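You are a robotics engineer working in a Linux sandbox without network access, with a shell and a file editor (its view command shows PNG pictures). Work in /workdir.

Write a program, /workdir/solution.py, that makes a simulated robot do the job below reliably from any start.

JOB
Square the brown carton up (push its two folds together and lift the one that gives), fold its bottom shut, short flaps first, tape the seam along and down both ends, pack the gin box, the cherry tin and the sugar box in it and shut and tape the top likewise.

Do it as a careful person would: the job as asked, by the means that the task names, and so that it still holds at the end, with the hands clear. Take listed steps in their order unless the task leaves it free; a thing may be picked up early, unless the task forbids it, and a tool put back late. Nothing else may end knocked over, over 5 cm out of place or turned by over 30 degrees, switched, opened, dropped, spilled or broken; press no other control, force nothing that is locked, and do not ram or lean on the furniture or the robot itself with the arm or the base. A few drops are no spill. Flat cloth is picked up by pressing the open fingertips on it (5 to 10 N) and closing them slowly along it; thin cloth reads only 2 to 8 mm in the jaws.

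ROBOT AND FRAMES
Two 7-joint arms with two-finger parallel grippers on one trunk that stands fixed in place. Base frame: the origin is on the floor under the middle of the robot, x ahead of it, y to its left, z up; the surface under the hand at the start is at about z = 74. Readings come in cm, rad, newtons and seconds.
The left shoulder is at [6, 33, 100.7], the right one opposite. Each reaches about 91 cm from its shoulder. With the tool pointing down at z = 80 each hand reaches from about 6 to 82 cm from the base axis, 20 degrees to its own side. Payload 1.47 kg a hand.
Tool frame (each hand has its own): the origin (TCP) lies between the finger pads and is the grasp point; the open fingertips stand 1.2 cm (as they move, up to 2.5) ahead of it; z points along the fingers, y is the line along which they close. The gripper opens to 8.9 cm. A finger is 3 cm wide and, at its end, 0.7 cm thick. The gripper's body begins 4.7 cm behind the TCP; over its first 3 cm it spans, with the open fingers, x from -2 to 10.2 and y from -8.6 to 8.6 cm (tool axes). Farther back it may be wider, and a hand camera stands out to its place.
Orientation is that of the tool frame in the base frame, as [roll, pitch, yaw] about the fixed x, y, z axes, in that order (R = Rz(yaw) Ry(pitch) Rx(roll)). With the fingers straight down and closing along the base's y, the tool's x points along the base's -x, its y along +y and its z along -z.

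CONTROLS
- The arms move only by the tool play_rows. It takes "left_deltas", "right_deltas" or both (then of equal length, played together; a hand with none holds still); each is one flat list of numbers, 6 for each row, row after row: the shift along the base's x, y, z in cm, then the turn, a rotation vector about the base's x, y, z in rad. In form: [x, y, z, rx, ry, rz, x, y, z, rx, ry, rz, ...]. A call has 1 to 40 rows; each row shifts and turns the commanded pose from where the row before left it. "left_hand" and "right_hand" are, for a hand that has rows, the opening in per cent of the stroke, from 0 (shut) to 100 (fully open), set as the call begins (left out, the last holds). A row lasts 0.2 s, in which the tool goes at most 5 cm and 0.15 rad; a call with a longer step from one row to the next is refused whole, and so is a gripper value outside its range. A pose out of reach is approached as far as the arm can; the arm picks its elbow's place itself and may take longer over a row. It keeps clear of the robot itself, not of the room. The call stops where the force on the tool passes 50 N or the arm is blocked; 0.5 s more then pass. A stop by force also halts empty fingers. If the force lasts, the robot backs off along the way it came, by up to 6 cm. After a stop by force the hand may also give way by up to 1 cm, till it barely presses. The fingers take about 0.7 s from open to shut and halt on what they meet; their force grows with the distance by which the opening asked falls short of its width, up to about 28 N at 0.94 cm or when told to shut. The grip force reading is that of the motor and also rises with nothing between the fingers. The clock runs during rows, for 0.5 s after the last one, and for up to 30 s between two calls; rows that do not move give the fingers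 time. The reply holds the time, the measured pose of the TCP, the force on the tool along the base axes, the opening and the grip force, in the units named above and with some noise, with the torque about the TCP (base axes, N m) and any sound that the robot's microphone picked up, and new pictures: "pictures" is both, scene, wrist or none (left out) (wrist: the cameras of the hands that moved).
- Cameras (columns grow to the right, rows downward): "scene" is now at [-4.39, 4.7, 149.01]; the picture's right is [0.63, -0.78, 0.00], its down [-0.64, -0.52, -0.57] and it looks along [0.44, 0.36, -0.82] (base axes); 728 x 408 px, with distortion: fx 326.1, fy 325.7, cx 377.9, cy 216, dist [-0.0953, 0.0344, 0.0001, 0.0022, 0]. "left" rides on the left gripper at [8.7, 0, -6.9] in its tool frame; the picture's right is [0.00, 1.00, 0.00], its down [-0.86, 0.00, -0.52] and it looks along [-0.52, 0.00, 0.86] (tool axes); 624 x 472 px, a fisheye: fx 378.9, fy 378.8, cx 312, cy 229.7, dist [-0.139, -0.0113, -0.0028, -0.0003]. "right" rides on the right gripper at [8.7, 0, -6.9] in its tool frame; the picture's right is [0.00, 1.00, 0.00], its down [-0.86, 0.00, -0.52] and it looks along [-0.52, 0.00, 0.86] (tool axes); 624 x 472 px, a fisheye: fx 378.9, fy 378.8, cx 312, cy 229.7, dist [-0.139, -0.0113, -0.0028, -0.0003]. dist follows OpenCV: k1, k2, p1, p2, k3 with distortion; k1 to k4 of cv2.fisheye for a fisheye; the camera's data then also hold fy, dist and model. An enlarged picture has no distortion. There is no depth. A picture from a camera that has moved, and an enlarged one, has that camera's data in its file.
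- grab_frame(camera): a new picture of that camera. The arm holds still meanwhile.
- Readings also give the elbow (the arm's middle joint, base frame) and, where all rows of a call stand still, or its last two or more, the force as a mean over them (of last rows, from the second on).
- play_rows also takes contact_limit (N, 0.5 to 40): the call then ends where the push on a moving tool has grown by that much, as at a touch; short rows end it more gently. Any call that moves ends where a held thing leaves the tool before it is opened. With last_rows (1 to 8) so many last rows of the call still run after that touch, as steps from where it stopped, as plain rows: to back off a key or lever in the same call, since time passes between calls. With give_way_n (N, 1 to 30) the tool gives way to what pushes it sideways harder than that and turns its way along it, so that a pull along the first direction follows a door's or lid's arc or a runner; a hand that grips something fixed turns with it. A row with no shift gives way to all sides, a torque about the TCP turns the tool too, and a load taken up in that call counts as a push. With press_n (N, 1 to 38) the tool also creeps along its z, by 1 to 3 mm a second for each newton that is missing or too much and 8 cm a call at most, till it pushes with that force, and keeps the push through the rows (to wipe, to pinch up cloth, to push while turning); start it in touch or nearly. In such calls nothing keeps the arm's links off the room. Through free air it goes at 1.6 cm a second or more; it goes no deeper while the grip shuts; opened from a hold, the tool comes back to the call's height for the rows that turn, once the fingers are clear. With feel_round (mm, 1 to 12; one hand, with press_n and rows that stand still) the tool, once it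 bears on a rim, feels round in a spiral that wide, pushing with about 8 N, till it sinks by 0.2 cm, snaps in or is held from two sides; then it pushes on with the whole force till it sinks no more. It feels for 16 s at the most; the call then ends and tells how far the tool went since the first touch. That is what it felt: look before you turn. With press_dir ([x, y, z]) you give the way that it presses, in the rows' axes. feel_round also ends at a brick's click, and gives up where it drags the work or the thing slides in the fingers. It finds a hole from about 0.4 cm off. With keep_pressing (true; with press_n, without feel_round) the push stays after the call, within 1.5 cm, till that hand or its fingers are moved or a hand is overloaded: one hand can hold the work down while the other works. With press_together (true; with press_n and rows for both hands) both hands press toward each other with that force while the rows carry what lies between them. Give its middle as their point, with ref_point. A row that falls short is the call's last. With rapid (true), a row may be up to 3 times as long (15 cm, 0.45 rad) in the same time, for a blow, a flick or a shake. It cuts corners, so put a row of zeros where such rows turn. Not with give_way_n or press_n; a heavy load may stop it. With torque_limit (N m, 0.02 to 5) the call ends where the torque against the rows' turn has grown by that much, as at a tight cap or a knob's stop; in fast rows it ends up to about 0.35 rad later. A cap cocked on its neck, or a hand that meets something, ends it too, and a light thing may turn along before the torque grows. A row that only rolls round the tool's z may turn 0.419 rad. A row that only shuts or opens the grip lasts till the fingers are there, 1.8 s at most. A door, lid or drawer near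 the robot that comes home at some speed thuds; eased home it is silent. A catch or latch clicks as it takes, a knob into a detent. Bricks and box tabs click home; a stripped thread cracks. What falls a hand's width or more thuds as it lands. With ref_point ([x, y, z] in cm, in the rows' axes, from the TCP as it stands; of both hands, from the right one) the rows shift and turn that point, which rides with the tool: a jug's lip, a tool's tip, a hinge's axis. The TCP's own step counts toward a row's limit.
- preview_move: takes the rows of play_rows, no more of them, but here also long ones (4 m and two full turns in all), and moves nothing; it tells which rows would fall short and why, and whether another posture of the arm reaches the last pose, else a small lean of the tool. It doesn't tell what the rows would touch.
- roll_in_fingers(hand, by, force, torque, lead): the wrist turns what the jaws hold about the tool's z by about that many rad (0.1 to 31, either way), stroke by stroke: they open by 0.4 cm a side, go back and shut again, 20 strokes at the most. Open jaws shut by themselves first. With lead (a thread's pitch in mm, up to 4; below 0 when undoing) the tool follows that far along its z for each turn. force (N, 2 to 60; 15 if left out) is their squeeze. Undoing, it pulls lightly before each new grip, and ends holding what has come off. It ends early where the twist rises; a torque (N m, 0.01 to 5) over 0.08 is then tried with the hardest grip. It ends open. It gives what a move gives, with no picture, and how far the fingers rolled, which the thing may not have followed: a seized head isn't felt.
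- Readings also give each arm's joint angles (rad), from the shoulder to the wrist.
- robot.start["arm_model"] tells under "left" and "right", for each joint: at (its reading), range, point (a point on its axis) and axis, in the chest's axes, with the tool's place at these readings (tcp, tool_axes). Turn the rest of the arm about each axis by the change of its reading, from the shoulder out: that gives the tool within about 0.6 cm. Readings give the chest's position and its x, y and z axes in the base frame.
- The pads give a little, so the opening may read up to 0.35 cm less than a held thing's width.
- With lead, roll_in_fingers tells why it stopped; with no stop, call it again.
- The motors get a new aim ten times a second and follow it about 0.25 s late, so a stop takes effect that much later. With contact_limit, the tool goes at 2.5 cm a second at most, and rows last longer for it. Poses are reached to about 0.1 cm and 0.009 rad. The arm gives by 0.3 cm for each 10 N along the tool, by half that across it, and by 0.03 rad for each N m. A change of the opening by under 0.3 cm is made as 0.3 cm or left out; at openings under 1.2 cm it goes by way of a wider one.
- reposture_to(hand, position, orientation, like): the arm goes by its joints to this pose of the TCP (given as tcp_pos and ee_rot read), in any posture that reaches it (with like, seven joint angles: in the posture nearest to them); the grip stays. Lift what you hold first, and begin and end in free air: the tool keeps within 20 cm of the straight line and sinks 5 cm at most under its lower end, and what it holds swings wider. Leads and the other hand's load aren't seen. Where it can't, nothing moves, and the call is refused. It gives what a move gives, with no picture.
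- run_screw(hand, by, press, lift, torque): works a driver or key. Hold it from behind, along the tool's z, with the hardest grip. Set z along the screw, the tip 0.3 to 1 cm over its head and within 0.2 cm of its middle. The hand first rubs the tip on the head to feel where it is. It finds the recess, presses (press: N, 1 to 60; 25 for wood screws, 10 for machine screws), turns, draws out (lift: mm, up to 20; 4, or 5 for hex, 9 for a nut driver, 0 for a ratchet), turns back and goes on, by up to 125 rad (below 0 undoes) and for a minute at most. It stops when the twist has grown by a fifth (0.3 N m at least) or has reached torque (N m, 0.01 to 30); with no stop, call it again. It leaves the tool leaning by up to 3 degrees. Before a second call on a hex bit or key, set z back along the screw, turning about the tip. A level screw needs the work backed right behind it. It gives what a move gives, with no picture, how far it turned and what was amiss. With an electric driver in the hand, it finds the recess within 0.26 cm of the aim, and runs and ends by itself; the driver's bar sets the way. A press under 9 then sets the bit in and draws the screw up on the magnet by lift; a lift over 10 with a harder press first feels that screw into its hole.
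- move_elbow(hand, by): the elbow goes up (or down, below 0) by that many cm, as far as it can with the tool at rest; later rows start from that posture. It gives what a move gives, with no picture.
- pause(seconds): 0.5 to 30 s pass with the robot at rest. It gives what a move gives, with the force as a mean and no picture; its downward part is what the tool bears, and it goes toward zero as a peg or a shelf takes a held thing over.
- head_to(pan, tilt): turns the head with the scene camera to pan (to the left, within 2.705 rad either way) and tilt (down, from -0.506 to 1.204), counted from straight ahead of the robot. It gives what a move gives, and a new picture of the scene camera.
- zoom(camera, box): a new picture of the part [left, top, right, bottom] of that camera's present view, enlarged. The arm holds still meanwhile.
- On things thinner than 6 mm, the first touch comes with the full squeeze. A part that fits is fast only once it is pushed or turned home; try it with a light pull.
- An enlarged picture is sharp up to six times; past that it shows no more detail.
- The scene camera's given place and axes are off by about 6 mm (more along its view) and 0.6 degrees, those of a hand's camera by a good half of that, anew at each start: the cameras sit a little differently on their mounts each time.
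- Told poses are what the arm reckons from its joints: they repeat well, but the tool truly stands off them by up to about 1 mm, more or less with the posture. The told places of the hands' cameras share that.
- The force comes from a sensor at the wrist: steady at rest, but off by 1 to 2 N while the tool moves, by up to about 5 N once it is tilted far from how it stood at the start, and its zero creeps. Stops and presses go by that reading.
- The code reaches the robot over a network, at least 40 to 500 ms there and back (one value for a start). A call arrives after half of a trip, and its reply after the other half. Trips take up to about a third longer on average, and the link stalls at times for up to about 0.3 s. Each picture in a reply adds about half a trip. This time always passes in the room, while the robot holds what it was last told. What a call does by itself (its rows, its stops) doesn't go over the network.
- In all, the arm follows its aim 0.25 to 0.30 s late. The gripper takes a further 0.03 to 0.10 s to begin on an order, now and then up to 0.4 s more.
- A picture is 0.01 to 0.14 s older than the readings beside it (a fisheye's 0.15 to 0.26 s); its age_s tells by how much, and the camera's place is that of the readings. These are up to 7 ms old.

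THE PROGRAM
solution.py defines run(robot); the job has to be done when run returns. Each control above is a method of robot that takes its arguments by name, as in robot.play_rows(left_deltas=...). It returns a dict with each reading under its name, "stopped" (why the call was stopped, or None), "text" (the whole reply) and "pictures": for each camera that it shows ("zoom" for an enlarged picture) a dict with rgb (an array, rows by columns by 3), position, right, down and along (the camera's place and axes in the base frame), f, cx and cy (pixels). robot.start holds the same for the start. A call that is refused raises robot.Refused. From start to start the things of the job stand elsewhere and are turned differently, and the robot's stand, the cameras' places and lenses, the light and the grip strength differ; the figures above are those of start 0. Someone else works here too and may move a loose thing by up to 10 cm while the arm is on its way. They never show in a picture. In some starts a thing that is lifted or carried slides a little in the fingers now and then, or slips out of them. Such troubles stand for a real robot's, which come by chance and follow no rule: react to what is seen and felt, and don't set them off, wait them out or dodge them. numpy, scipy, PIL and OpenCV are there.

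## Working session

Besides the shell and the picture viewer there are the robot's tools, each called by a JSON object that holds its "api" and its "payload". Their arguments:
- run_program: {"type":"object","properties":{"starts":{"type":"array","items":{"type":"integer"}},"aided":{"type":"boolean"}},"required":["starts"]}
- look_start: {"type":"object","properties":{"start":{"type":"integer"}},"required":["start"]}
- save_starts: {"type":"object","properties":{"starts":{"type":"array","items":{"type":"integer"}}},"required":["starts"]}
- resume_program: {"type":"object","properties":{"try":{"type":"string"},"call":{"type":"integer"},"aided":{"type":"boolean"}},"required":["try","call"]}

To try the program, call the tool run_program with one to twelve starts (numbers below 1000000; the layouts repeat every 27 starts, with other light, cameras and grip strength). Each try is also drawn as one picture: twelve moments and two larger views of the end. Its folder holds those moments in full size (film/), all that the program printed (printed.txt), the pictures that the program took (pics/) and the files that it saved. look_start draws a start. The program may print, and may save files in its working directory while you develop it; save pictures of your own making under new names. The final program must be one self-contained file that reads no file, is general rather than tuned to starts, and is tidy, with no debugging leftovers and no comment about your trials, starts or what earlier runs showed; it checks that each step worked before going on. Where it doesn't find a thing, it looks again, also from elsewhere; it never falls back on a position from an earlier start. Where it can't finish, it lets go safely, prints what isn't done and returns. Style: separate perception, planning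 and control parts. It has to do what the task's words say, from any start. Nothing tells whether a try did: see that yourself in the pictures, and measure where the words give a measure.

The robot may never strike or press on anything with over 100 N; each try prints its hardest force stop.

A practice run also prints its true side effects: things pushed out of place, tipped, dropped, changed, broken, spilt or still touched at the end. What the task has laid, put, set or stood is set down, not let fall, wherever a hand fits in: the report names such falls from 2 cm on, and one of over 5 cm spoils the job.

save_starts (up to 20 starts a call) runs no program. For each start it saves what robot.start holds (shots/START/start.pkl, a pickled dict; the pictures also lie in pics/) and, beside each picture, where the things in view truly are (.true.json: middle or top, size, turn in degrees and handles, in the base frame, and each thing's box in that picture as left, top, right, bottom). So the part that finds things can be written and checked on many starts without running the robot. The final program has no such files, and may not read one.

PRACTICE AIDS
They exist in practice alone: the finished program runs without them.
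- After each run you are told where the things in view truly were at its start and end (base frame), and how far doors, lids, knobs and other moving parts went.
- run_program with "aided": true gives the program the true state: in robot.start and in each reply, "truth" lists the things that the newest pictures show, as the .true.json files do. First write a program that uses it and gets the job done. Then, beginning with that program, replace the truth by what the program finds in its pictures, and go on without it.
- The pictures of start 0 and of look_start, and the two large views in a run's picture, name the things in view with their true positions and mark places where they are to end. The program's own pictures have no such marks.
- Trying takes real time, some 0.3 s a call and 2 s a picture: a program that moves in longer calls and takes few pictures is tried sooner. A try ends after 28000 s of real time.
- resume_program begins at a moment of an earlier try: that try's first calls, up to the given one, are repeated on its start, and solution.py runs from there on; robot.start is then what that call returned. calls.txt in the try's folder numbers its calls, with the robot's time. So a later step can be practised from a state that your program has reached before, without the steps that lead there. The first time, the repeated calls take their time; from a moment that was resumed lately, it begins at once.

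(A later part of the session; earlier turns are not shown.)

```bash
cd /workdir; cat src/p3_plan.py
```

```text
# ================================================================ planning: poses of the hands
# A plan is a dict of stages, in their order; a stage gives each hand that moves in it a list of poses.

STROKE = 8.9
SIDES = {'left': 1, 'right': -1}
PARK = {'left': (np.array([23.0, 32.0, 116.0]), frame(-Z, heading(-15))),
        'right': (np.array([23.0, -33.0, 116.0]), frame(-Z, heading(15)))}


def ways_of(plan):
    return {hand: [pose for stage in plan.values() for pose in stage.get(hand, ())]
            for hand in HANDS if any(hand in stage for stage in plan.values())}


def both(pose, values):
    """A stage in which each hand goes through pose(hand, value)."""
    return {hand: [pose(hand, value) for value in values] for hand in HANDS}


def ahead(width):
    """How far the fingertips stand ahead of the TCP."""
    return np.sqrt(30.25 - (width / 2 - 0.87) ** 2) - 3


def hand_points(pose, width):
    """Corners of the fingers, knuckles, body and camera."""
    knuckle = [np.interp(width, (0, 3.5, 6.3, 8.9), v) for v in ((5.1, 6.7, 7.8, 8.6), (-4, -4.7, -5.6, -6.8))]
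    parts = [block((4.6, 10.2, 0), (0, 0, -4.7)), block((7.4, 8.4, 0), (0, 0, -15.5)),
             block((2.3, 3.4, 3.7), (-4.65, 0, -10.15)), block((3.3, 3.6, 3.2), (8.95, 0, -8.1))]
    for side in (1, -1):
        parts += [block((breadth, 1.3, 3), (0, side * (width / 2 + 0.65), ahead(width) - 2.4)) for breadth in (1, 3)]
        parts += [block((3, 0.6, 0), (0, side * (width / 2 + 0.3), ahead(width))),
                  block((1.4, 0, 0), (0, side * knuckle[0], knuckle[1]))]
    return pose[0] + np.vstack(parts) @ pose[1].T


def pointing(spot, hand, lean, pitch):
    """Where the fingers point: down, pitched forward, with the hand leaning out to its own side."""
    return (spot.along * sin(pitch) - Z * cos(pitch)) * cos(lean) - spot.across * SIDES[hand] * sin(lean)


def outward(spot, hand, lean, pitch):
    return frame(pointing(spot, hand, lean, pitch), spot.across * SIDES[hand])


def touch(point, tool, width=0.0, x=0.0, y=0.0):
    """The pose that has the fingertips' place (x, y) at the point."""
    return point - tool @ (x, y, ahead(width)), tool


def stand(point, tool, width=0.0, y=0.0):
    """The pose that has the fingertips' lower edge at the point's height."""
    return touch(point + Z * 1.5 * abs(tool[2, 0]), tool, width, y=y)


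def raised(pose, rise, top):
    """The pose raised by up to rise, toward having the fingers at the height top, and drawn in if it is far out."""
    by = np.clip(top - hand_points(pose, 4)[:, 2].min(), 0, rise)
    return shifted(pose, (Z - X * np.interp(pose[0][0], (48, 58), (0, 0.4))) * by)


@dataclass
class Swing:
    """A move by the joints, from the start pose to the end pose in the posture; margin is the room that it leaves."""
    margin: float
    start: tuple
    end: tuple
    posture: np.ndarray


def plan_swing(arm, pose, now, way, room, obstacles):
    """A swing to the start of the way: straight there if that is clear of the obstacles, else higher up."""
    top, options = TABLE + max(bulk.top for bulk in obstacles) + 6, []
    for rise in (0, 8, 16):
        start, end = raised(pose, rise, top), raised(way[0], rise, top)
        on_rise, q = arm.follow(now[None], [pose, start], room)
        on_way, on_swing, posture = arm.best_posture([end] + way, room, q[0], obstacles)
        lost = max(0.0, min(arm.margin(now[None], room)[0], 1) - on_rise[0])
        options.append(Swing(min(on_way + 1, on_swing - lost), start, end, posture))
        if options[-1].margin > min(2.0, on_way):
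            break
    return max(options, key=lambda swing: swing.margin)


def plan_route(arm, pose, now, way, room, obstacles, resting):
    """One swing to the start of the way or, if that leaves more room, two by way of the resting pose."""
    direct = plan_swing(arm, pose, now, way, room, obstacles)
    if direct.margin < 1:
        out = plan_swing(arm, pose, now, [resting], room, obstacles)
        back = plan_swing(arm, resting, out.posture, way, room, obstacles)
        if min(out.margin, back.margin) > direct.margin + 0.7:
            return [out, back]
    return [direct]


def lifted(pose, top):
    """The pose raised straight up till the fingers are at the height top, if they are lower."""
    return shifted(pose, Z * max(0.0, top - hand_points(pose, 4)[:, 2].min()))


def relieved(pose, force):
    """The pose moved a little away from what pushes on it from the side."""
    push = at_height(force, 0)
    return shifted(pose, unit(push) * 2 if np.linalg.norm(push) > 5 else 0)


def look_pose(points, room, bearing_of_camera, obstacles):
    x, y, _ = np.mean(points, 0)
    height = max(29, 10 + max(bulk.top for bulk in obstacles))
    return np.array([np.clip(x, 35, 55), min(y, room.left - 16), TABLE + height]), frame(-Z, heading(bearing_of_camera))


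def plan_slide(spot, target, pitch):
    """Both hands press on the flat carton and slide it to the target."""
    def pose(hand, at, height):
        return stand(at.world((-2, 14 * SIDES[hand], height)), frame(pointing(at, hand, 8, pitch), at.along))
    return dict(over=both(lambda hand, _: pose(hand, spot, 14), [0]),
                near=both(lambda hand, _: pose(hand, spot, 5), [0]),
                down=both(lambda hand, _: pose(hand, spot, 1.4), [0]),
                slide=both(lambda hand, share: pose(hand, spot.toward(target, share), 1.0), (0.25, 0.5, 0.75, 1)),
                up=both(lambda hand, _: pose(hand, target, 14), [0]))


def plan_square(shape, spot, pitch, sink=0.0):
    """The hands push the folds together and the right one lifts its fold. It then bears down on that fold, by sink,
    so that the carton cannot slide, and bends the walls on to their stop, from where they spring back to square."""
    first = shape.angle

    def left(angle, inward, height=0.0):
        lean = max(10, angle - 54)
        tool = frame(pointing(spot, 'left', lean, 0), spot.along)
        return touch(spot.world((0, FOLD - pushed(first, angle) - inward, 0.05 + 1.2 * sin(lean) + height)), tool, y=0.6)

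    def right(angle, inward, height=0.0):
        lean, radius = np.interp(angle, (50, 80), (1, -12)), WALL - sink
        tool = frame(pointing(spot, 'right', lean, 0), spot.along) @ turn(Y, pitch * min(angle / 100, 1))
        hinge = WALL - FOLD - pushed(first, angle)
        fold = spot.world((0, hinge - radius * cos(angle) + inward, 0.7 + radius * sin(angle) + height))
        return touch(fold + tool[:, 2] * 0.85, tool, y=-0.6)

    def open_by(height):
        return dict(left=[left(first, -1.2, height + 14 * sin(first) * (height > 5))], right=[right(first, -1.2, height)])

    def squeeze(angles):
        return dict(left=[left(a, squeezed(a)) for a in angles],
                    right=[right(a, squeezed(a), min(40 - a, 0) / 100) for a in angles])

    return dict(over=open_by(13), near=open_by(4.5), down=open_by(0), push=squeeze([first]),
                lift=squeeze([a for a in (6, 12, 20, 30, 40, 50, 60, 70) if a > first] + [80]),
                leave=dict(left=[left(80, -2, 1), left(80, -5, 16)]),
                bend=dict(right=[right(a, 0, -0.4) for a in (85, 90, 100, 110, 120, 128, 136)]),
                back=dict(right=[right(a, -1, 1.2 + sink) for a in (125, 112, 100, 90)] + [right(80, -4, 7 + sink)]))


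def squeezed(angle):
    """How far each hand aims past its fold."""
    return np.interp(angle, (12, 30, 40, 50, 80), (1.6, 0.8, 0.8, 0.65, 0.15))


def pushed(first, angle):
    """How far the left hand pushes the carton toward the right one while the walls rise from first to the angle."""
    return 11 * (cos(first) - cos(min(angle, 80)))


def squared_spot(shape, spot):
    return Spot(*spot.world((0, FOLD + 1 - pushed(shape.angle, 80) - 12, 0))[:2], spot.yaw)


def plan_tip(shape, spot, target, pitch):
    """Both hands clamp the carton from the sides, tip it a quarter turn forward and set it down at the target."""
    def pose(hand, share, gap_to_wall, lift=0.0):
        at = spot.toward(target, share)
        points = (shape.points - Z * shape.height) @ turn(Y, 90 * share).T
        point = at.world((0, SIDES[hand] * (shape.half[1] + SKIN + gap_to_wall), lift - points[:, 2].min()))
        return touch(point, outward(at, hand, 24, pitch - 90 * share), CLAMP, x=-1.5)
    return dict(over=both(lambda hand, _: pose(hand, 0, 4, 12), [0]),
                down=both(lambda hand, _: pose(hand, 0, 1.5), [0]),
                clamp=both(lambda hand, _: pose(hand, 0, -0.6), [0]),
                turn=both(lambda hand, share: pose(hand, share, -0.6, 1.5), np.linspace(0, 1, 10)),
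                lower=both(lambda hand, _: pose(hand, 1, -0.6, 0.05), [0]),
                release=both(lambda hand, _: pose(hand, 1, 1.0, 0.05), [0]),
                up=both(lambda hand, _: pose(hand, 1, 5, 7), [0]))


CLAMP = 5.0


def on_flap(shape, spot, hand, angle, radius, lift):
    """A point of the flap on the hand's side, with the flap bent inward by the angle; lift is out of its outer face."""
    out = spot.across * SIDES[hand]
    hinge = shape.middle(spot) + out * shape.half[1] + Z * (SHORT_HINGE if shape.half[1] == LONG else LONG_HINGE)
    return hinge + (Z * cos(angle) - out * sin(angle)) * radius + (Z * sin(angle) + out * cos(angle)) * lift


def flap_stages(pose, angles, back):
    """The hands bend their flaps through the angles, let them spring back along their arc and leave."""
    return dict(over=both(lambda hand, a: shifted(pose(hand, a), Z * 5), angles[:1]), down=both(pose, angles[:1]),
                bend=both(pose, angles[1:]), back=both(pose, back),
                up=both(lambda hand, a: shifted(pose(hand, a), Z * 6), back[-1:]))


def plan_short_flaps(shape, spot, pitch, deepest):
    def pose(hand, angle):
        point = on_flap(shape, spot, hand, angle, 6, 0.2) - spot.along * pitch / 10
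        return touch(point, outward(spot, hand, 8.5, pitch), x=-1.1)
    return flap_stages(pose, (-25, 0, 20, 40, 60, 75, 90, deepest - 10, deepest), (deepest - 12, 85, 65))


def plan_long_flaps(shape, spot, pitch):
    def pose(hand, angle):
        tool = outward(spot, hand, 28, pitch)
        if angle < 62:
            return touch(on_flap(shape, spot, hand, angle, 7, SKIN), tool, x=-1.45)
        return touch(on_flap(shape, spot, hand, angle, 4.1, SKIN), tool, x=1.45)
    return flap_stages(pose, (-18, 0, 15, 30, 45, 61.9, 75, 90, 98), (80, 61.9, 45, 30))


def plan_pin(shape, spot):
    """The open left hand spans the gap between the short flaps and holds both down."""
    def stage(*heights):
        return dict(left=[touch(shape.middle(spot) + spot.across * 3.5 + Z * (SHORT_HINGE + height),
                                outward(spot, 'left', 12, 0), STROKE, x=1.45) for height in heights])
    return dict(over=stage(12), near=stage(3), down=stage(-0.6), up=stage(12))


def plan_long_flap(shape, spot, hand, pitch, sink=0.0):
    """One hand takes a long flap round by its edge. It bears down on it, by sink, so that the carton cannot slide."""
    def pose(angle, height=0.0):
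        tool = outward(spot, hand, np.interp(angle, (0, 62), (10, 28)), pitch)
        radius, place = (FLAP, 0) if angle < 62 else (6.5, 1.45)
        point = on_flap(shape, spot, hand, angle, radius, SKIN) - spot.along * 7
        return touch(point + Z * (height - sink * np.interp(angle, (15, 60), (1, 0))), tool, x=place)
    return dict(over={hand: [pose(0, 4)]}, down={hand: [pose(0, 0.2)]},
                bend={hand: [pose(angle) for angle in (10, 20, 30, 40, 50, 60, 75, 91)]},
                back={hand: [pose(75), pose(60, 0.3), pose(45, 0.8)]}, up={hand: [pose(45, 6)]})


def plan_turn(shape, spot, target, pitch):
    """The right hand pinches the flap that is to end on the right and turns the carton to the target."""
    def pose(share, lift):
        at = spot.toward(target, share)
        tool = frame(pointing(at, 'right', 0, pitch), at.along)
        return touch(on_flap(shape, at, 'right', 0, FLAP - 2.4, 0) + Z * lift, tool)
    return dict(over=dict(right=[pose(0, 6)]), down=dict(right=[pose(0, 0)]),
                turn=dict(right=[pose(share, 0.5) for share in np.linspace(0, 1, 9)] + [pose(1, 0)]),
                up=dict(right=[pose(1, 6)]))


def plan_hold(shape, spot, pitch):
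    """The left hand holds both long flaps down at the near end; later, the carton beside the seam."""
    def seam(height, width):
        tool = frame(pointing(spot, 'left', 0, pitch), spot.along)
        return stand(spot.world((-9.7, 0, shape.top + height)), tool, width)

    def side(height):
        tool = frame(pointing(spot, 'left', 27, pitch / 2), spot.along)
        return stand(spot.world((-1, 6.2, shape.top + height)), tool, y=-0.6)
    return dict(over=dict(left=[seam(9, 6)]), down=dict(left=[seam(5.5, 6), seam(2, 6)]), shut=dict(left=[seam(0, 4)]),
                lift=dict(left=[seam(3, 4)]), aside=dict(left=[side(3), side(0.6)]), up=dict(left=[side(8)]))


GRASP, GRASP_AXES = np.array([4.4, 0, -0.2]), frame((1, 0, -1), (1, 0, 1))    # the hand, from the gun's handle
GUN_LOAD = Load([(((13, 2.6, 0) - GRASP) @ GRASP_AXES, 5.5), (((22, -2.5, 0) - GRASP) @ GRASP_AXES, 3.5)], Z @ GRASP_AXES)
ROLLER, ROLLER_RADIUS = np.array([23.6, -3.3, 0.3]), 1.1


def gun_axes(spot, lean):
    """The gun nose down over the seam, with its handle leaning toward the robot."""
    nose = spot.along * sin(lean) - Z * cos(lean)
    return np.column_stack([nose, np.cross(nose, spot.across), -spot.across])


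def gun_give(axes):
    """How far the roller gives way (cm) for each newton on it."""
    return axes @ np.diag([0.03, 0.22, 0.22]) @ axes.T


def gun_pose(roller, axes):
    """The hand's pose that has the roller at its place; a leaning gun sags under its own weight."""
    sag = -0.7 * axes[2, 1] * axes[:, 1]
    return roller - sag + axes @ (GRASP - ROLLER), axes @ GRASP_AXES


@dataclass
class Mark:
    """A place on the roller's way: the card's point and normal, the gun's axes and how hard it presses."""
    point: np.ndarray
    normal: np.ndarray
    axes: np.ndarray
    force: float

    def hovering(self, off, by=np.zeros(3)):
        return gun_pose(self.point + self.normal * (ROLLER_RADIUS + off) + by, self.axes)

    def pressing(self, error):
        return self.hovering(0, error - gun_give(self.axes) @ self.normal * self.force)


def seam_track(shape, spot):
    """The roller's way up the far wall, along the seam and down the near wall, where the gun tilts to cut."""
    end = LONG + SKIN

    def mark(along, depth, slope, lean, force):
        return Mark(spot.world((along, 0, shape.top - depth)), spot.along * cos(slope) + Z * sin(slope),
                    gun_axes(spot, lean), force)
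    return dict(far_wall=[mark(end, depth, 0, 7, 4.3) for depth in (5.4, 3, 0.7)],
                far_edge=[mark(end, 0.3, 0, 7, 4.3), mark(end - 0.25, 0.2, 30, 8, 4.5), mark(end - 0.25, 0.15, 60, 10, 5)],
                start=[mark(end - 0.6, 0, 90, 12, 7), mark(9.5, 0, 90, 12, 8), mark(6.5, 0, 90, 12, 8)],
                seam=[mark(3, 0, 90, 20, 6), mark(-2, 0, 90, 32, 5.5), mark(-7, 0, 90, 44, 5), mark(1 - end, 0, 90, 50, 5)],
                near_edge=[mark(0.6 - end, 0, 105, 50, 5), mark(-0.15 - end, 0.6, 110, 50, 4.5),
                           mark(-0.2 - end, 0.75, 135, 50, 4.3), mark(-0.15 - end, 0.8, 160, 50, 4.3)],
                near_wall=[mark(-end, depth, 180, 50, 4.3) for depth in (1.1, 2.4, 3.9, 5.4)],
                cut=[mark(-end, 5.2, 180, lean, 3.2) for lean in (45, 42, 39, 36, 33)]
                + [mark(-end, 4.6, 180, lean, 4.3) for lean in (42, 37, 32, 28)])


def plan_gun(gun, room):
    """The right hand takes the tape gun up, or lays it down."""
    def stage(*heights):
        axes = np.column_stack([gun.along, gun.across, Z]) @ GRASP_AXES
        return dict(right=[(gun.world(GRASP + Z * (2.9 + height)), axes) for height in heights])
    high = shifted(stage(22)['right'][0], X * min(0, room.back - 20 - gun.world(GRASP)[0]))
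    return dict(over=dict(right=[high] + stage(10)['right']), near=stage(6), down=stage(0.7),
                up=dict(right=stage(3, 10)['right'] + [high]))


def plan_tape(shape, spot):
    """The right hand carries the tape gun over the carton, from beside it and back to there."""
    track = seam_track(shape, spot)
    first, last, aside = track['far_wall'][0], track['cut'][2], spot.across * -15
    beside = first.point - first.normal * 3 + aside + Z * 12
    stages = dict(slanted=[gun_pose(beside, track['near_wall'][0].axes)], upright=[gun_pose(beside, first.axes)],
                  above=[first.hovering(2, Z * 8)], enter=[first.hovering(1.5, Z * 4), first.hovering(1.0)],
                  tape=[mark.hovering(0) for mark in (track['start'][0], *track['seam'][::3], track['near_wall'][-1], last)],
                  leave=[last.hovering(2.5), last.hovering(2.5, Z * 11), last.hovering(-10, aside + Z * 12)])
    return {name: dict(right=way) for name, way in stages.items()}


def hand_at_gun(gun):
    return Bulk(Spot(*gun.world((-3, 0, 0))[:2], gun.yaw), (12, 6.5), 30)


def tape_targets(room, things):
    """Places for taping, the likeliest first: far from the robot the seam has to point at the right shoulder's side."""
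    obstacles = bulks(things) + [hand_at_gun(things[GUN])]
    x = max(room.front + 11.5, min(50, room.back - 20))
    y, yaw = np.interp(x, (42, 54, 62), (10, 4, -4)), (51 - x) * 1.2
    targets = [Spot(x, y + dy, yaw + swing) for dy in (0, -3, 3, -6, 6, 9, 12) for swing in (0, -8, 8)]
    return [t for t in targets if clearance(t.world(footprint(LONG, SHORT)), obstacles) > 3] or targets


def footprint(along, across):
    return np.array([(x, y, 0.5) for x in np.linspace(-along, along, 14) for y in np.linspace(-across, across, 21)])


def flat_target(spot, room, obstacles):
    """Where the flat carton has to lie for the hands to have room at its folds."""
    rim = footprint(13.1, FOLD)
    origin = Spot(0, 0, 0)
    down = plan_square(FLAT, origin, 0)['down']
    hands = origin.local(np.vstack([hand_points(down['left'][0], 0), hand_points(down['right'][0], 0)]))
    room_now = min(clearance(spot.world(rim), obstacles), 1.0)
    best_x = max(room.front + 8, min(48, room.back - 18))

    def worth(target):
        way = min(clearance(spot.toward(target, share).world(rim), obstacles) for share in (0.25, 0.5, 0.75, 1))
        return (min(clearance(target.world(hands), obstacles), 2) + 5 * min(way - room_now, 0)
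                - 0.1 * max(abs(target.x - best_x) - 3, 0) - 0.03 * max(abs(target.yaw) - 8, 0)
                - 0.01 * target.distance(spot) - 0.2 * (target is not spot))

    return max([spot] + [Spot(x, spot.y + dy, spot.yaw * share) for x in np.linspace(spot.x, best_x, 4)
                         for dy in range(-8, 9) for share in (1, 0.6, 0.3, 0)], key=worth)


# How each good is held: how far off its middle, and how far the hand leans toward its camera.
HOLDS = {'gin box': (-1.4, 0), 'cherry tin': (0, 22), 'sugar box': (1.5, 0)}
# Their places on the carton's floor (along, across, bearing of the camera), in the order of packing.
# The hand fits between the carton's walls only aslant, which sets this pattern.
SLOTS = {'gin box': (-0.9, 0.7, 228), 'cherry tin': (-7.75, 2.25, -36), 'sugar box': (6.6, -2.6, 135)}
MIRRORS = (-1, 1), (-1, -1), (1, 1), (1, -1)    # the ways round in which it can lie
GRIPS = {GUN: 2.2, **{name: size[1] for name, size in GOODS.items()}}    # the opening that each thing reads
REACHES = {None: 3, GUN: 20, **dict.fromkeys(GOODS, 5)}                  # and how far down from the fingers it may reach
FLOOR, CARRY = 0.72, 23.5    # heights over the table: the carton's floor, and the foot of a good on its way in


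def hold_pose(name, spot, height=0.0):
    """The left hand round a good, with its camera toward the spot's x."""
    offset, lean = HOLDS[name]
    tool = frame(-Z * cos(lean) - spot.along * sin(lean), spot.along)
    return touch(spot.world((offset, 0, 1.6 + sin(lean) + height)) + tool[:, 2] * 0.7, tool, GOODS[name][1])


def grasps(name, spot, obstacles, needed):
    """The ways round in which the open hand has the needed room at a good, the handiest first."""
    length, width, _ = GOODS[name]
    yaws = range(-150, 180, 20) if length == width else (spot.yaw, spot.yaw + 180)
    spots = [Spot(spot.x, spot.y, wrap(yaw)) for yaw in sorted(yaws, key=lambda yaw: abs(wrap(yaw + 60)))]
    return [s for s in spots if clearance(hand_points(hold_pose(name, s), width + 1.5), obstacles) > needed]


def plan_pick(name, grasp):
    high = hold_pose(name, Spot(min(grasp.x, 60), grasp.y - 2, grasp.yaw), CARRY)
    return dict(over=dict(left=[high, hold_pose(name, grasp, 9)]), near=dict(left=[hold_pose(name, grasp, 4.2)]),
                down=dict(left=[hold_pose(name, grasp)]), up=dict(left=[hold_pose(name, grasp, 9), high]))


def slot(name, spot, mirror):
    along, across, camera = SLOTS[name]
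    flip = np.array([*mirror, 0])
    return Spot(*spot.world(flip * (along, across, 0))[:2], spot.yaw + bearing(flip * heading(camera)))


def plan_place(name, spot, mirror):
    """A good goes in a little nearer to the middle than its place, and moves over just above the other goods."""
    place = slot(name, spot, mirror)
    entry = Spot(*(place.foot - spot.along * 0.12 * spot.local(place.foot)[0])[:2], place.yaw)

    def stage(*stops):
        return dict(left=[hold_pose(name, at, height) for at, height in stops])
    return dict(over=stage((entry, CARRY)), near=stage((entry, 19.5)),
                down=stage((entry, 7), (place, 5.2), (place, FLOOR - 0.1)), up=stage((place, CARRY)))


def plan_drag(name, spot, target, pitch):
    """The left hand, with its slim side toward the window, presses on a good and slides it to the target."""
    tool = frame(pointing(Spot(0, 0, 0), 'right', 8, pitch), -Y)
    corner = -np.sign(tool[2, :2]) * (1.45, 0.5)

    def pose(share, height):
        return touch(spot.toward(target, share).foot + Z * (GOODS[name][2] + height), tool, x=corner[0], y=corner[1])
    shares = np.linspace(0, 1, 2 + int(spot.distance(target) / 6))[1:]
    return dict(over=dict(left=[shifted(pose(0, 20), X * min(0, 64 - spot.x) - Y * 3), pose(0, 8)]),
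                near=dict(left=[pose(0, 3)]), down=dict(left=[pose(0, 0.4)]),
                slide=dict(left=[pose(share, 0) for share in shares]), up=dict(left=[pose(1, 8), pose(1, 20)]))


def drag_targets(name, spot, room, obstacles):
    """The places in easy reach to which a good can slide in a straight line, the nearest first."""
    length, width, _ = GOODS[name]
    rim = drum(width / 2, 0, Z) if length == width else footprint(length / 2, width / 2)
    needed = min(clearance(spot.world(rim), obstacles) - 0.1, 1.0)
    targets = [Spot(x, y, spot.yaw) for x in np.arange(room.front + 6, 68, 2.0) for y in room.left - np.arange(10, 30, 2.0)]
    for target in sorted(targets, key=spot.distance):
        way = np.vstack([spot.toward(target, share).world(rim) for share in np.linspace(0.1, 1, 10)])
        if spot.distance(target) > 3 and clearance(way, obstacles) > needed:
            hand = hand_points(plan_drag(name, spot, target, 16)['slide']['left'][-1], STROKE)
            if clearance(hand, obstacles) > 0.5:
                yield target


def clear_target(x, y, half, obstacles):
    """The place nearest to (x, y), along y, where the carton leaves the hands room beside it."""
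    targets = [Spot(x, y + dy, 0) for dy in (0, 3, -3, 6, -6, 9, -9)]
    return max(targets, key=lambda target: min(clearance(target.world(footprint(*half)), obstacles), 5))


def folding_target(room, obstacles):
    return clear_target(max(room.front + 9, 46), room.left - 46, (SHORT, LONG), obstacles)


def packing_target(room, obstacles):
    return clear_target(max(room.front + 10, min(46, room.back - 21)), room.left - 42, (LONG, SHORT), obstacles)
```

```bash
cd /workdir; sed -n 1,340p src/p5_job.py
```

```text
# ================================================================ the job

class Job:
    """The steps of the job. Each can be begun anew after a Trouble."""

    def __init__(self, robot):
        self.hands, self.eyes = Hands(robot), Eyes(robot)
        self.shape, self.spot = FLAT, None    # the carton
        self.things = {}                      # where the goods and the tape gun lie, or were taken from
        self.packed, self.mirror = [], None   # the goods in the carton, and which way round their pattern lies

    @property
    def room(self):
        return self.hands.room

    # ---- getting about

    def obstacles(self):
        """What an arm has to stay out of when it swings: the low things on the table, and the carton."""
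        out = [Bulk(Spot(self.room.front + 45, 0, 0), (50, 200), 6)]
        if self.spot is not None:
            size = np.abs(self.shape.points).max(0)
            out.append(Bulk(self.spot, size[:2], size[2]))
        return out

    def swing(self, hand, way):
        self.hands.swing(hand, way, self.obstacles())

    def park(self, *hands):
        for hand in hands or HANDS:
            if gap(self.hands.aim[hand], PARK[hand])[0] > 2 and self.hands.holds(hand) != GUN:
                self.swing(hand, [PARK[hand]])

    def choose(self, plan, choices):
        """The first choice whose plan leaves the arms enough room, or else the one that leaves most."""
        margins = []
        for choice in choices:
            margins.append(self.hands.margin(ways_of(plan(choice))))
            if margins[-1] > 3:
                break
        log('choose', np.array(margins))
        return choices[int(np.argmax(margins))]

    def approach(self, plan, choices):
        """Brings the hands to the start of the best plan(choice), for where the carton is then; gives the choice."""
        for _ in range(3):
            choice = self.choose(plan, choices)
            ways = ways_of(plan(choice))
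            for hand in HANDS:
                if hand not in ways:
                    self.park(hand)
            for hand, way in ways.items():
                self.swing(hand, way)
            expected = self.spot
            self.find_carton()
            start = {hand: way[:1] for hand, way in ways_of(plan(choice)).items()}
            off = max(gap(self.hands.aim[hand], way[0])[0] for hand, way in start.items())
            if off < 4 and abs(self.spot.yaw - expected.yaw) < 10:
                if off > 0.6:
                    self.hands.move(start)
                return choice
        raise Trouble('the carton does not stay in its place')

    def withdraw(self):
        """Lets go of the carton and takes the hands clear of it."""
        hands = self.hands
        top = TABLE + max(bulk.top for bulk in self.obstacles())
        for hand in HANDS:
            if not hands.holds(hand) and hands.width(hand) < 1:
                hands.grip(hand, 2)
        hands.move({hand: [relieved(hands.aim[hand], hands.force(hand))] for hand in HANDS})
        hands.ease({hand: [lifted(hands.aim[hand], top + REACHES[hands.holds(hand)])] for hand in HANDS}, 20)
        self.park()

    def let_go(self):
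        """Sets down whatever the hands hold and takes them away."""
        for action in (self.withdraw, self.put_good_back, self.put_gun_back, self.park):
            try:
                action()
            except Trouble as trouble:
                print(f'While letting go: {trouble}.')

    # ---- looking

    def look(self, candidates, reach=11, swing=30):
        """How well each (shape, spot) fits, near that spot, to what the head camera sees."""
        points = np.vstack([spot.world(shape.points) for shape, spot in candidates])
        view = self.eyes.head(block(np.ptp(points, axis=0) + (2 * reach, 2 * reach, 0), (points.min(0) + points.max(0)) / 2))
        return [fit(view, shape, spot, reach, swing, self.hands.balls()) for shape, spot in candidates]

    def look_at_table(self):
        return self.eyes.head(block((66, 100, 6), (self.room.front + 23, self.room.left - 43, TABLE + 3)))

    def find_carton(self):
        """Looks where the carton is. If the arms hide much of it, that serves only to see that it is still there."""
        [match] = self.look([(self.shape, self.spot)])
        check(self, match)
        if match.hidden > 0.2 and match.kept > 0.85:
            return
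        if match.hidden > 0.2 or match.quality < 0.75:
            self.park()
            [match] = self.look([(self.shape, self.spot)], 20, 80)
            check(self, match)
        if match.quality < 0.6:
            self.eyes.turn_head()
            raise Trouble('the carton is not to be seen in the shape that it should have')
        self.spot = match.spot

    def stand_back(self):
        """Takes the hands away, for a clear look at the carton."""
        self.park()
        self.find_carton()

    def identify(self, candidates):
        """Takes the carton to have that one of the (shape, spot) candidates which explains the picture best."""
        matches = self.look(candidates)
        best = int(np.argmax([match.cover * (1 + match.quality) for match in matches]))
        log('identify', best, matches[best].spot, np.array([m.quality for m in matches]), np.array([m.cover / matches[best].cover for m in matches]))
        self.shape, near = candidates[best]
        self.spot = matches[best].spot if matches[best].quality > 0.75 else near

    def confirm(self, after, target):
        """Makes sure that the carton has taken on the shape after, near the target."""
        self.identify([(after, target), (self.shape, self.spot)])
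        if self.shape is not after:
            raise Trouble('the carton has stayed as it was')

    def look_round(self):
        """Takes note of things that have been moved."""
        view = self.look_at_table()
        for name, spot in self.things.items():
            match = fit(view, SHAPES[name], spot, 12, 45)
            if match.quality > 0.8 and match.spot.distance(spot) > 1:
                log('MOVED', name, spot, match.spot, match.quality)
                self.things[name] = match.spot

    def views_for(self, name):
        """Views in which to search for a thing: from the head, then from above the likeliest places."""
        self.park()
        yield self.look_at_table()
        hand = 'right' if name == GUN else 'left'
        for spot in (self.things[name], self.spot):
            self.swing(hand, [look_pose([spot.foot], self.room, -90 * SIDES[hand], self.obstacles())])
            self.hands.grip(hand, STROKE)
            yield self.eyes.wrist(hand)

    def find(self, name):
        """Searches for a thing that is not where it was."""
        for view in self.views_for(name):
            match = find_thing(view, name, self.room, 16)
            log('find', name, match.spot, match.quality)
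            if match.quality > 0.65:
                self.things[name] = match.spot
                return
        raise Trouble(f'the {name} is not to be seen')

    def sight(self, hand, name):
        """Looks at a thing from the hand that hovers over it. True if it still lies about where it was thought to."""
        expected = self.things[name]
        match = fit(self.eyes.wrist(hand), SHAPES[name], expected, 3, 12)
        log('sight', name, expected, match.spot, match.quality)
        if match.quality < 0.55:
            self.find(name)
            return False
        self.things[name] = match.spot
        return match.spot.distance(expected) < 1.5

    def find_all(self):
        """Finds the table, the flat carton, the goods and the tape gun with the head camera."""
        room = self.hands.room = find_room(self.eyes.head())
        view = self.look_at_table()
        for name in SHAPES:
            match = find_thing(view, name, room)
            if match.quality < 0.55:
                raise Trouble(f'the {name} is not to be seen')
            self.things[name] = match.spot
        near = search(view, FLAT, (room.front - 8, room.back), (room.left - 80, room.left - 10))
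        self.spot = fit(view, FLAT, near, 6, 45).spot
        return [('scene', view, name, middle_of(name, spot)) for name, spot in self.things.items()]

    def survey(self):
        """Finds everything, and sets the cameras right by seeing the same things from several sides."""
        self.park()
        self.eyes.fix = dict.fromkeys(self.eyes.fix, np.zeros(6))
        self.eyes.turn_head()
        sightings, first = self.find_all(), dict(self.things)
        for hand, names in (('left', GOODS), ('right', [GUN])):
            for camera_side in (90, -90):
                points = [middle_of(name, first[name]) for name in names]
                self.swing(hand, [look_pose(points, self.room, camera_side, self.obstacles())])
                self.hands.grip(hand, STROKE)
                view = self.eyes.wrist(hand)
                for name in names:
                    match = fit(view, SHAPES[name], first[name], 5, 10)
                    if match.quality > 0.8:
                        sightings.append((hand, view, name, middle_of(name, match.spot)))
            self.park(hand)
        sightings += self.find_all()
        if any(first[name].distance(spot) > 1 for name, spot in self.things.items()):
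            raise Trouble('something was moved while the cameras were being set')
        log('sightings', len(sightings))
        self.eyes.fix = calibrate(sightings)
        self.find_all()
        check_all(self)

    # ---- making up the carton

    def slide_flat(self):
        """Slides the flat carton to where the hands have room at its folds."""
        hands = self.hands
        for _ in range(2):
            target = flat_target(self.spot, self.room, bulks(self.things))
            log('flat', self.spot, target)
            if target is self.spot:
                return
            planned_from = self.spot
            pitch = self.approach(lambda pitch: plan_slide(self.spot, target, pitch), (0, 10, 20))
            if self.spot.distance(planned_from) < 2:
                plan = plan_slide(self.spot, target, pitch)
                hands.move(plan['near'], grip=dict(left=0, right=0))
                hands.ease(plan['down'])
                hands.drag(plan['slide'], 6)
                hands.move(plan['up'])
                self.spot = target
                self.find_carton()
            self.look_round()

    def raise_walls(self, pitch):
        hands, plan = self.hands, plan_square(self.shape, self.spot, pitch)
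        hands.move(plan['near'], grip=dict(left=0, right=0))
        hands.ease(plan['down'])
        zero = hands.forces()
        hands.move(plan['push'], step=0.5)
        show(hands, 'push')
        if hands.squeeze(self.spot.across, zero) < 6 * squeezed(self.shape.angle):
            raise Trouble('the folds are not between the hands')
        hands.move(plan['lift'], step=1.0)
        show(hands, 'lift'); truth(hands)
        plan = plan_square(self.shape, self.spot, pitch, hands.press(['right'], -Z, 14, 4.0, zero)['right'])
        show(hands, 'pressed'); truth(hands)
        hands.move(plan['leave'], step=2.0)
        show(hands, 'leave'); truth(hands)
        hands.move(plan['bend'], step=1.0)
        show(hands, 'bend'); truth(hands)
        if (hands.force('right') - zero['right'])[2] < 5:
            raise Trouble('the fold has slipped from the finger')
        hands.wait(6)
        hands.move(plan['back'], step=2)

    def square(self):
        if self.shape is FLAT:
            self.slide_flat()
        planned_from = self.spot
        pitch = self.approach(lambda pitch: plan_square(self.shape, self.spot, pitch), (0, 6, 12, 18))
        if self.spot.distance(planned_from) > 2:
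            raise Trouble('the carton was moved')
        try:
            self.raise_walls(pitch)
            self.confirm(Carton(LYING, OPEN, OPEN), squared_spot(self.shape, self.spot))
        except Trouble:
            self.withdraw()
            self.identify([(shape, self.spot) for shape in [FLAT, *map(Sleeve, range(6, 79, 3))]])
            raise

    def tip(self, after, target):
        """Tips the carton a quarter turn forward; after is its shape then."""
        hands = self.hands
        pitch = self.approach(lambda pitch: plan_tip(self.shape, self.spot, target, pitch), (60, 70, 50, 78, 42))
        plan = plan_tip(self.shape, self.spot, target, pitch)
        hands.ease(plan['down'], grip=dict(left=CLAMP, right=CLAMP))
        zero = hands.forces()
        hands.move(plan['clamp'], step=0.5)
        show(hands, 'clamp')
        if hands.squeeze(self.spot.across, zero) < 4:
            raise Trouble('the carton is not between the hands')
        try:
            hands.move(plan['turn'], step=2, turn_step=0.1, carrying=True)
            hands.move(plan['lower'], step=0.5)
            show(hands, 'lower')
            if hands.squeeze(target.across, zero) < 3:
                raise Trouble('it has slipped from between the hands')
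            hands.move(plan['release'], step=0.6)
            hands.move(plan['up'])
        except Trouble as trouble:
            print(f'While tipping the carton: {trouble}.')
            self.withdraw()
            self.confirm(after, target)
        else:
            self.shape, self.spot = after, target
            self.find_carton()

    def stand_up(self):
        self.look_round()
        self.tip(Carton(CROSSWISE, OPEN, OPEN), folding_target(self.room, bulks(self.things)))

    def bend_flaps(self, plan_for, dwell, flaps):
        """Both hands bend a pair of flaps at once."""
        hands = self.hands
        plan = plan_for(self.approach(plan_for, (0, 5, 10)))
        hands.ease(plan['down'], grip=dict(left=0, right=0))
        zero = hands.forces()
        hands.ease(plan['bend'], 25, step=0.9)
        show(hands, 'bent'); truth(hands)
        if min(hands.force(hand)[2] - zero[hand][2] for hand in HANDS) < 1.5:
            raise Trouble('a flap was missed')
        hands.wait(dwell)
        hands.move(plan['back'], step=1.5)
        hands.move(plan['up'])
        self.shape = self.shape.with_flaps(flaps)

    def fold_short_flaps(self):
        """Bends them well past level, as far as the goods allow, since they spring back."""
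        deepest = 112 if self.packed else 130
        self.bend_flaps(lambda pitch: plan_short_flaps(self.shape, self.spot, pitch, deepest), 4, SHORTS_FOLDED)

    def fold_long_flaps(self):
        self.bend_flaps(lambda pitch: plan_long_flaps(self.shape, self.spot, pitch), 0.5, FOLDED)

    def fold_long_flap(self, hand):
        """Folds one long flap of the full carton; under the first, the other hand holds the short flaps down."""
        hands, first = self.hands, hand == 'right'
        self.stand_back()

        def plan_for(pitch):
            plan = plan_long_flap(self.shape, self.spot, hand, pitch)
            return {**plan, 'pin': ways_of(plan_pin(self.shape, self.spot))} if first else plan
        pitch = self.approach(plan_for, (12, 20, 4))
        pin = plan_pin(self.shape, self.spot)
        if first:
            hands.move(pin['near'], grip=dict(left=STROKE))
            hands.ease(pin['down'], 15)
            show(hands, 'pinned')
        hands.ease(plan_for(pitch)['down'], grip={hand: 0})
        zero = hands.forces()
        plan = plan_long_flap(self.shape, self.spot, hand, pitch, hands.press([hand], -Z, 11, 1.4)[hand] - 0.2)
        hands.ease(plan['bend'], 16, step=0.8)
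        show(hands, 'bent'); truth(hands)
        if hands.force(hand)[2] - zero[hand][2] < 1.5:
            raise Trouble('a flap was missed')
        hands.wait(2)
```

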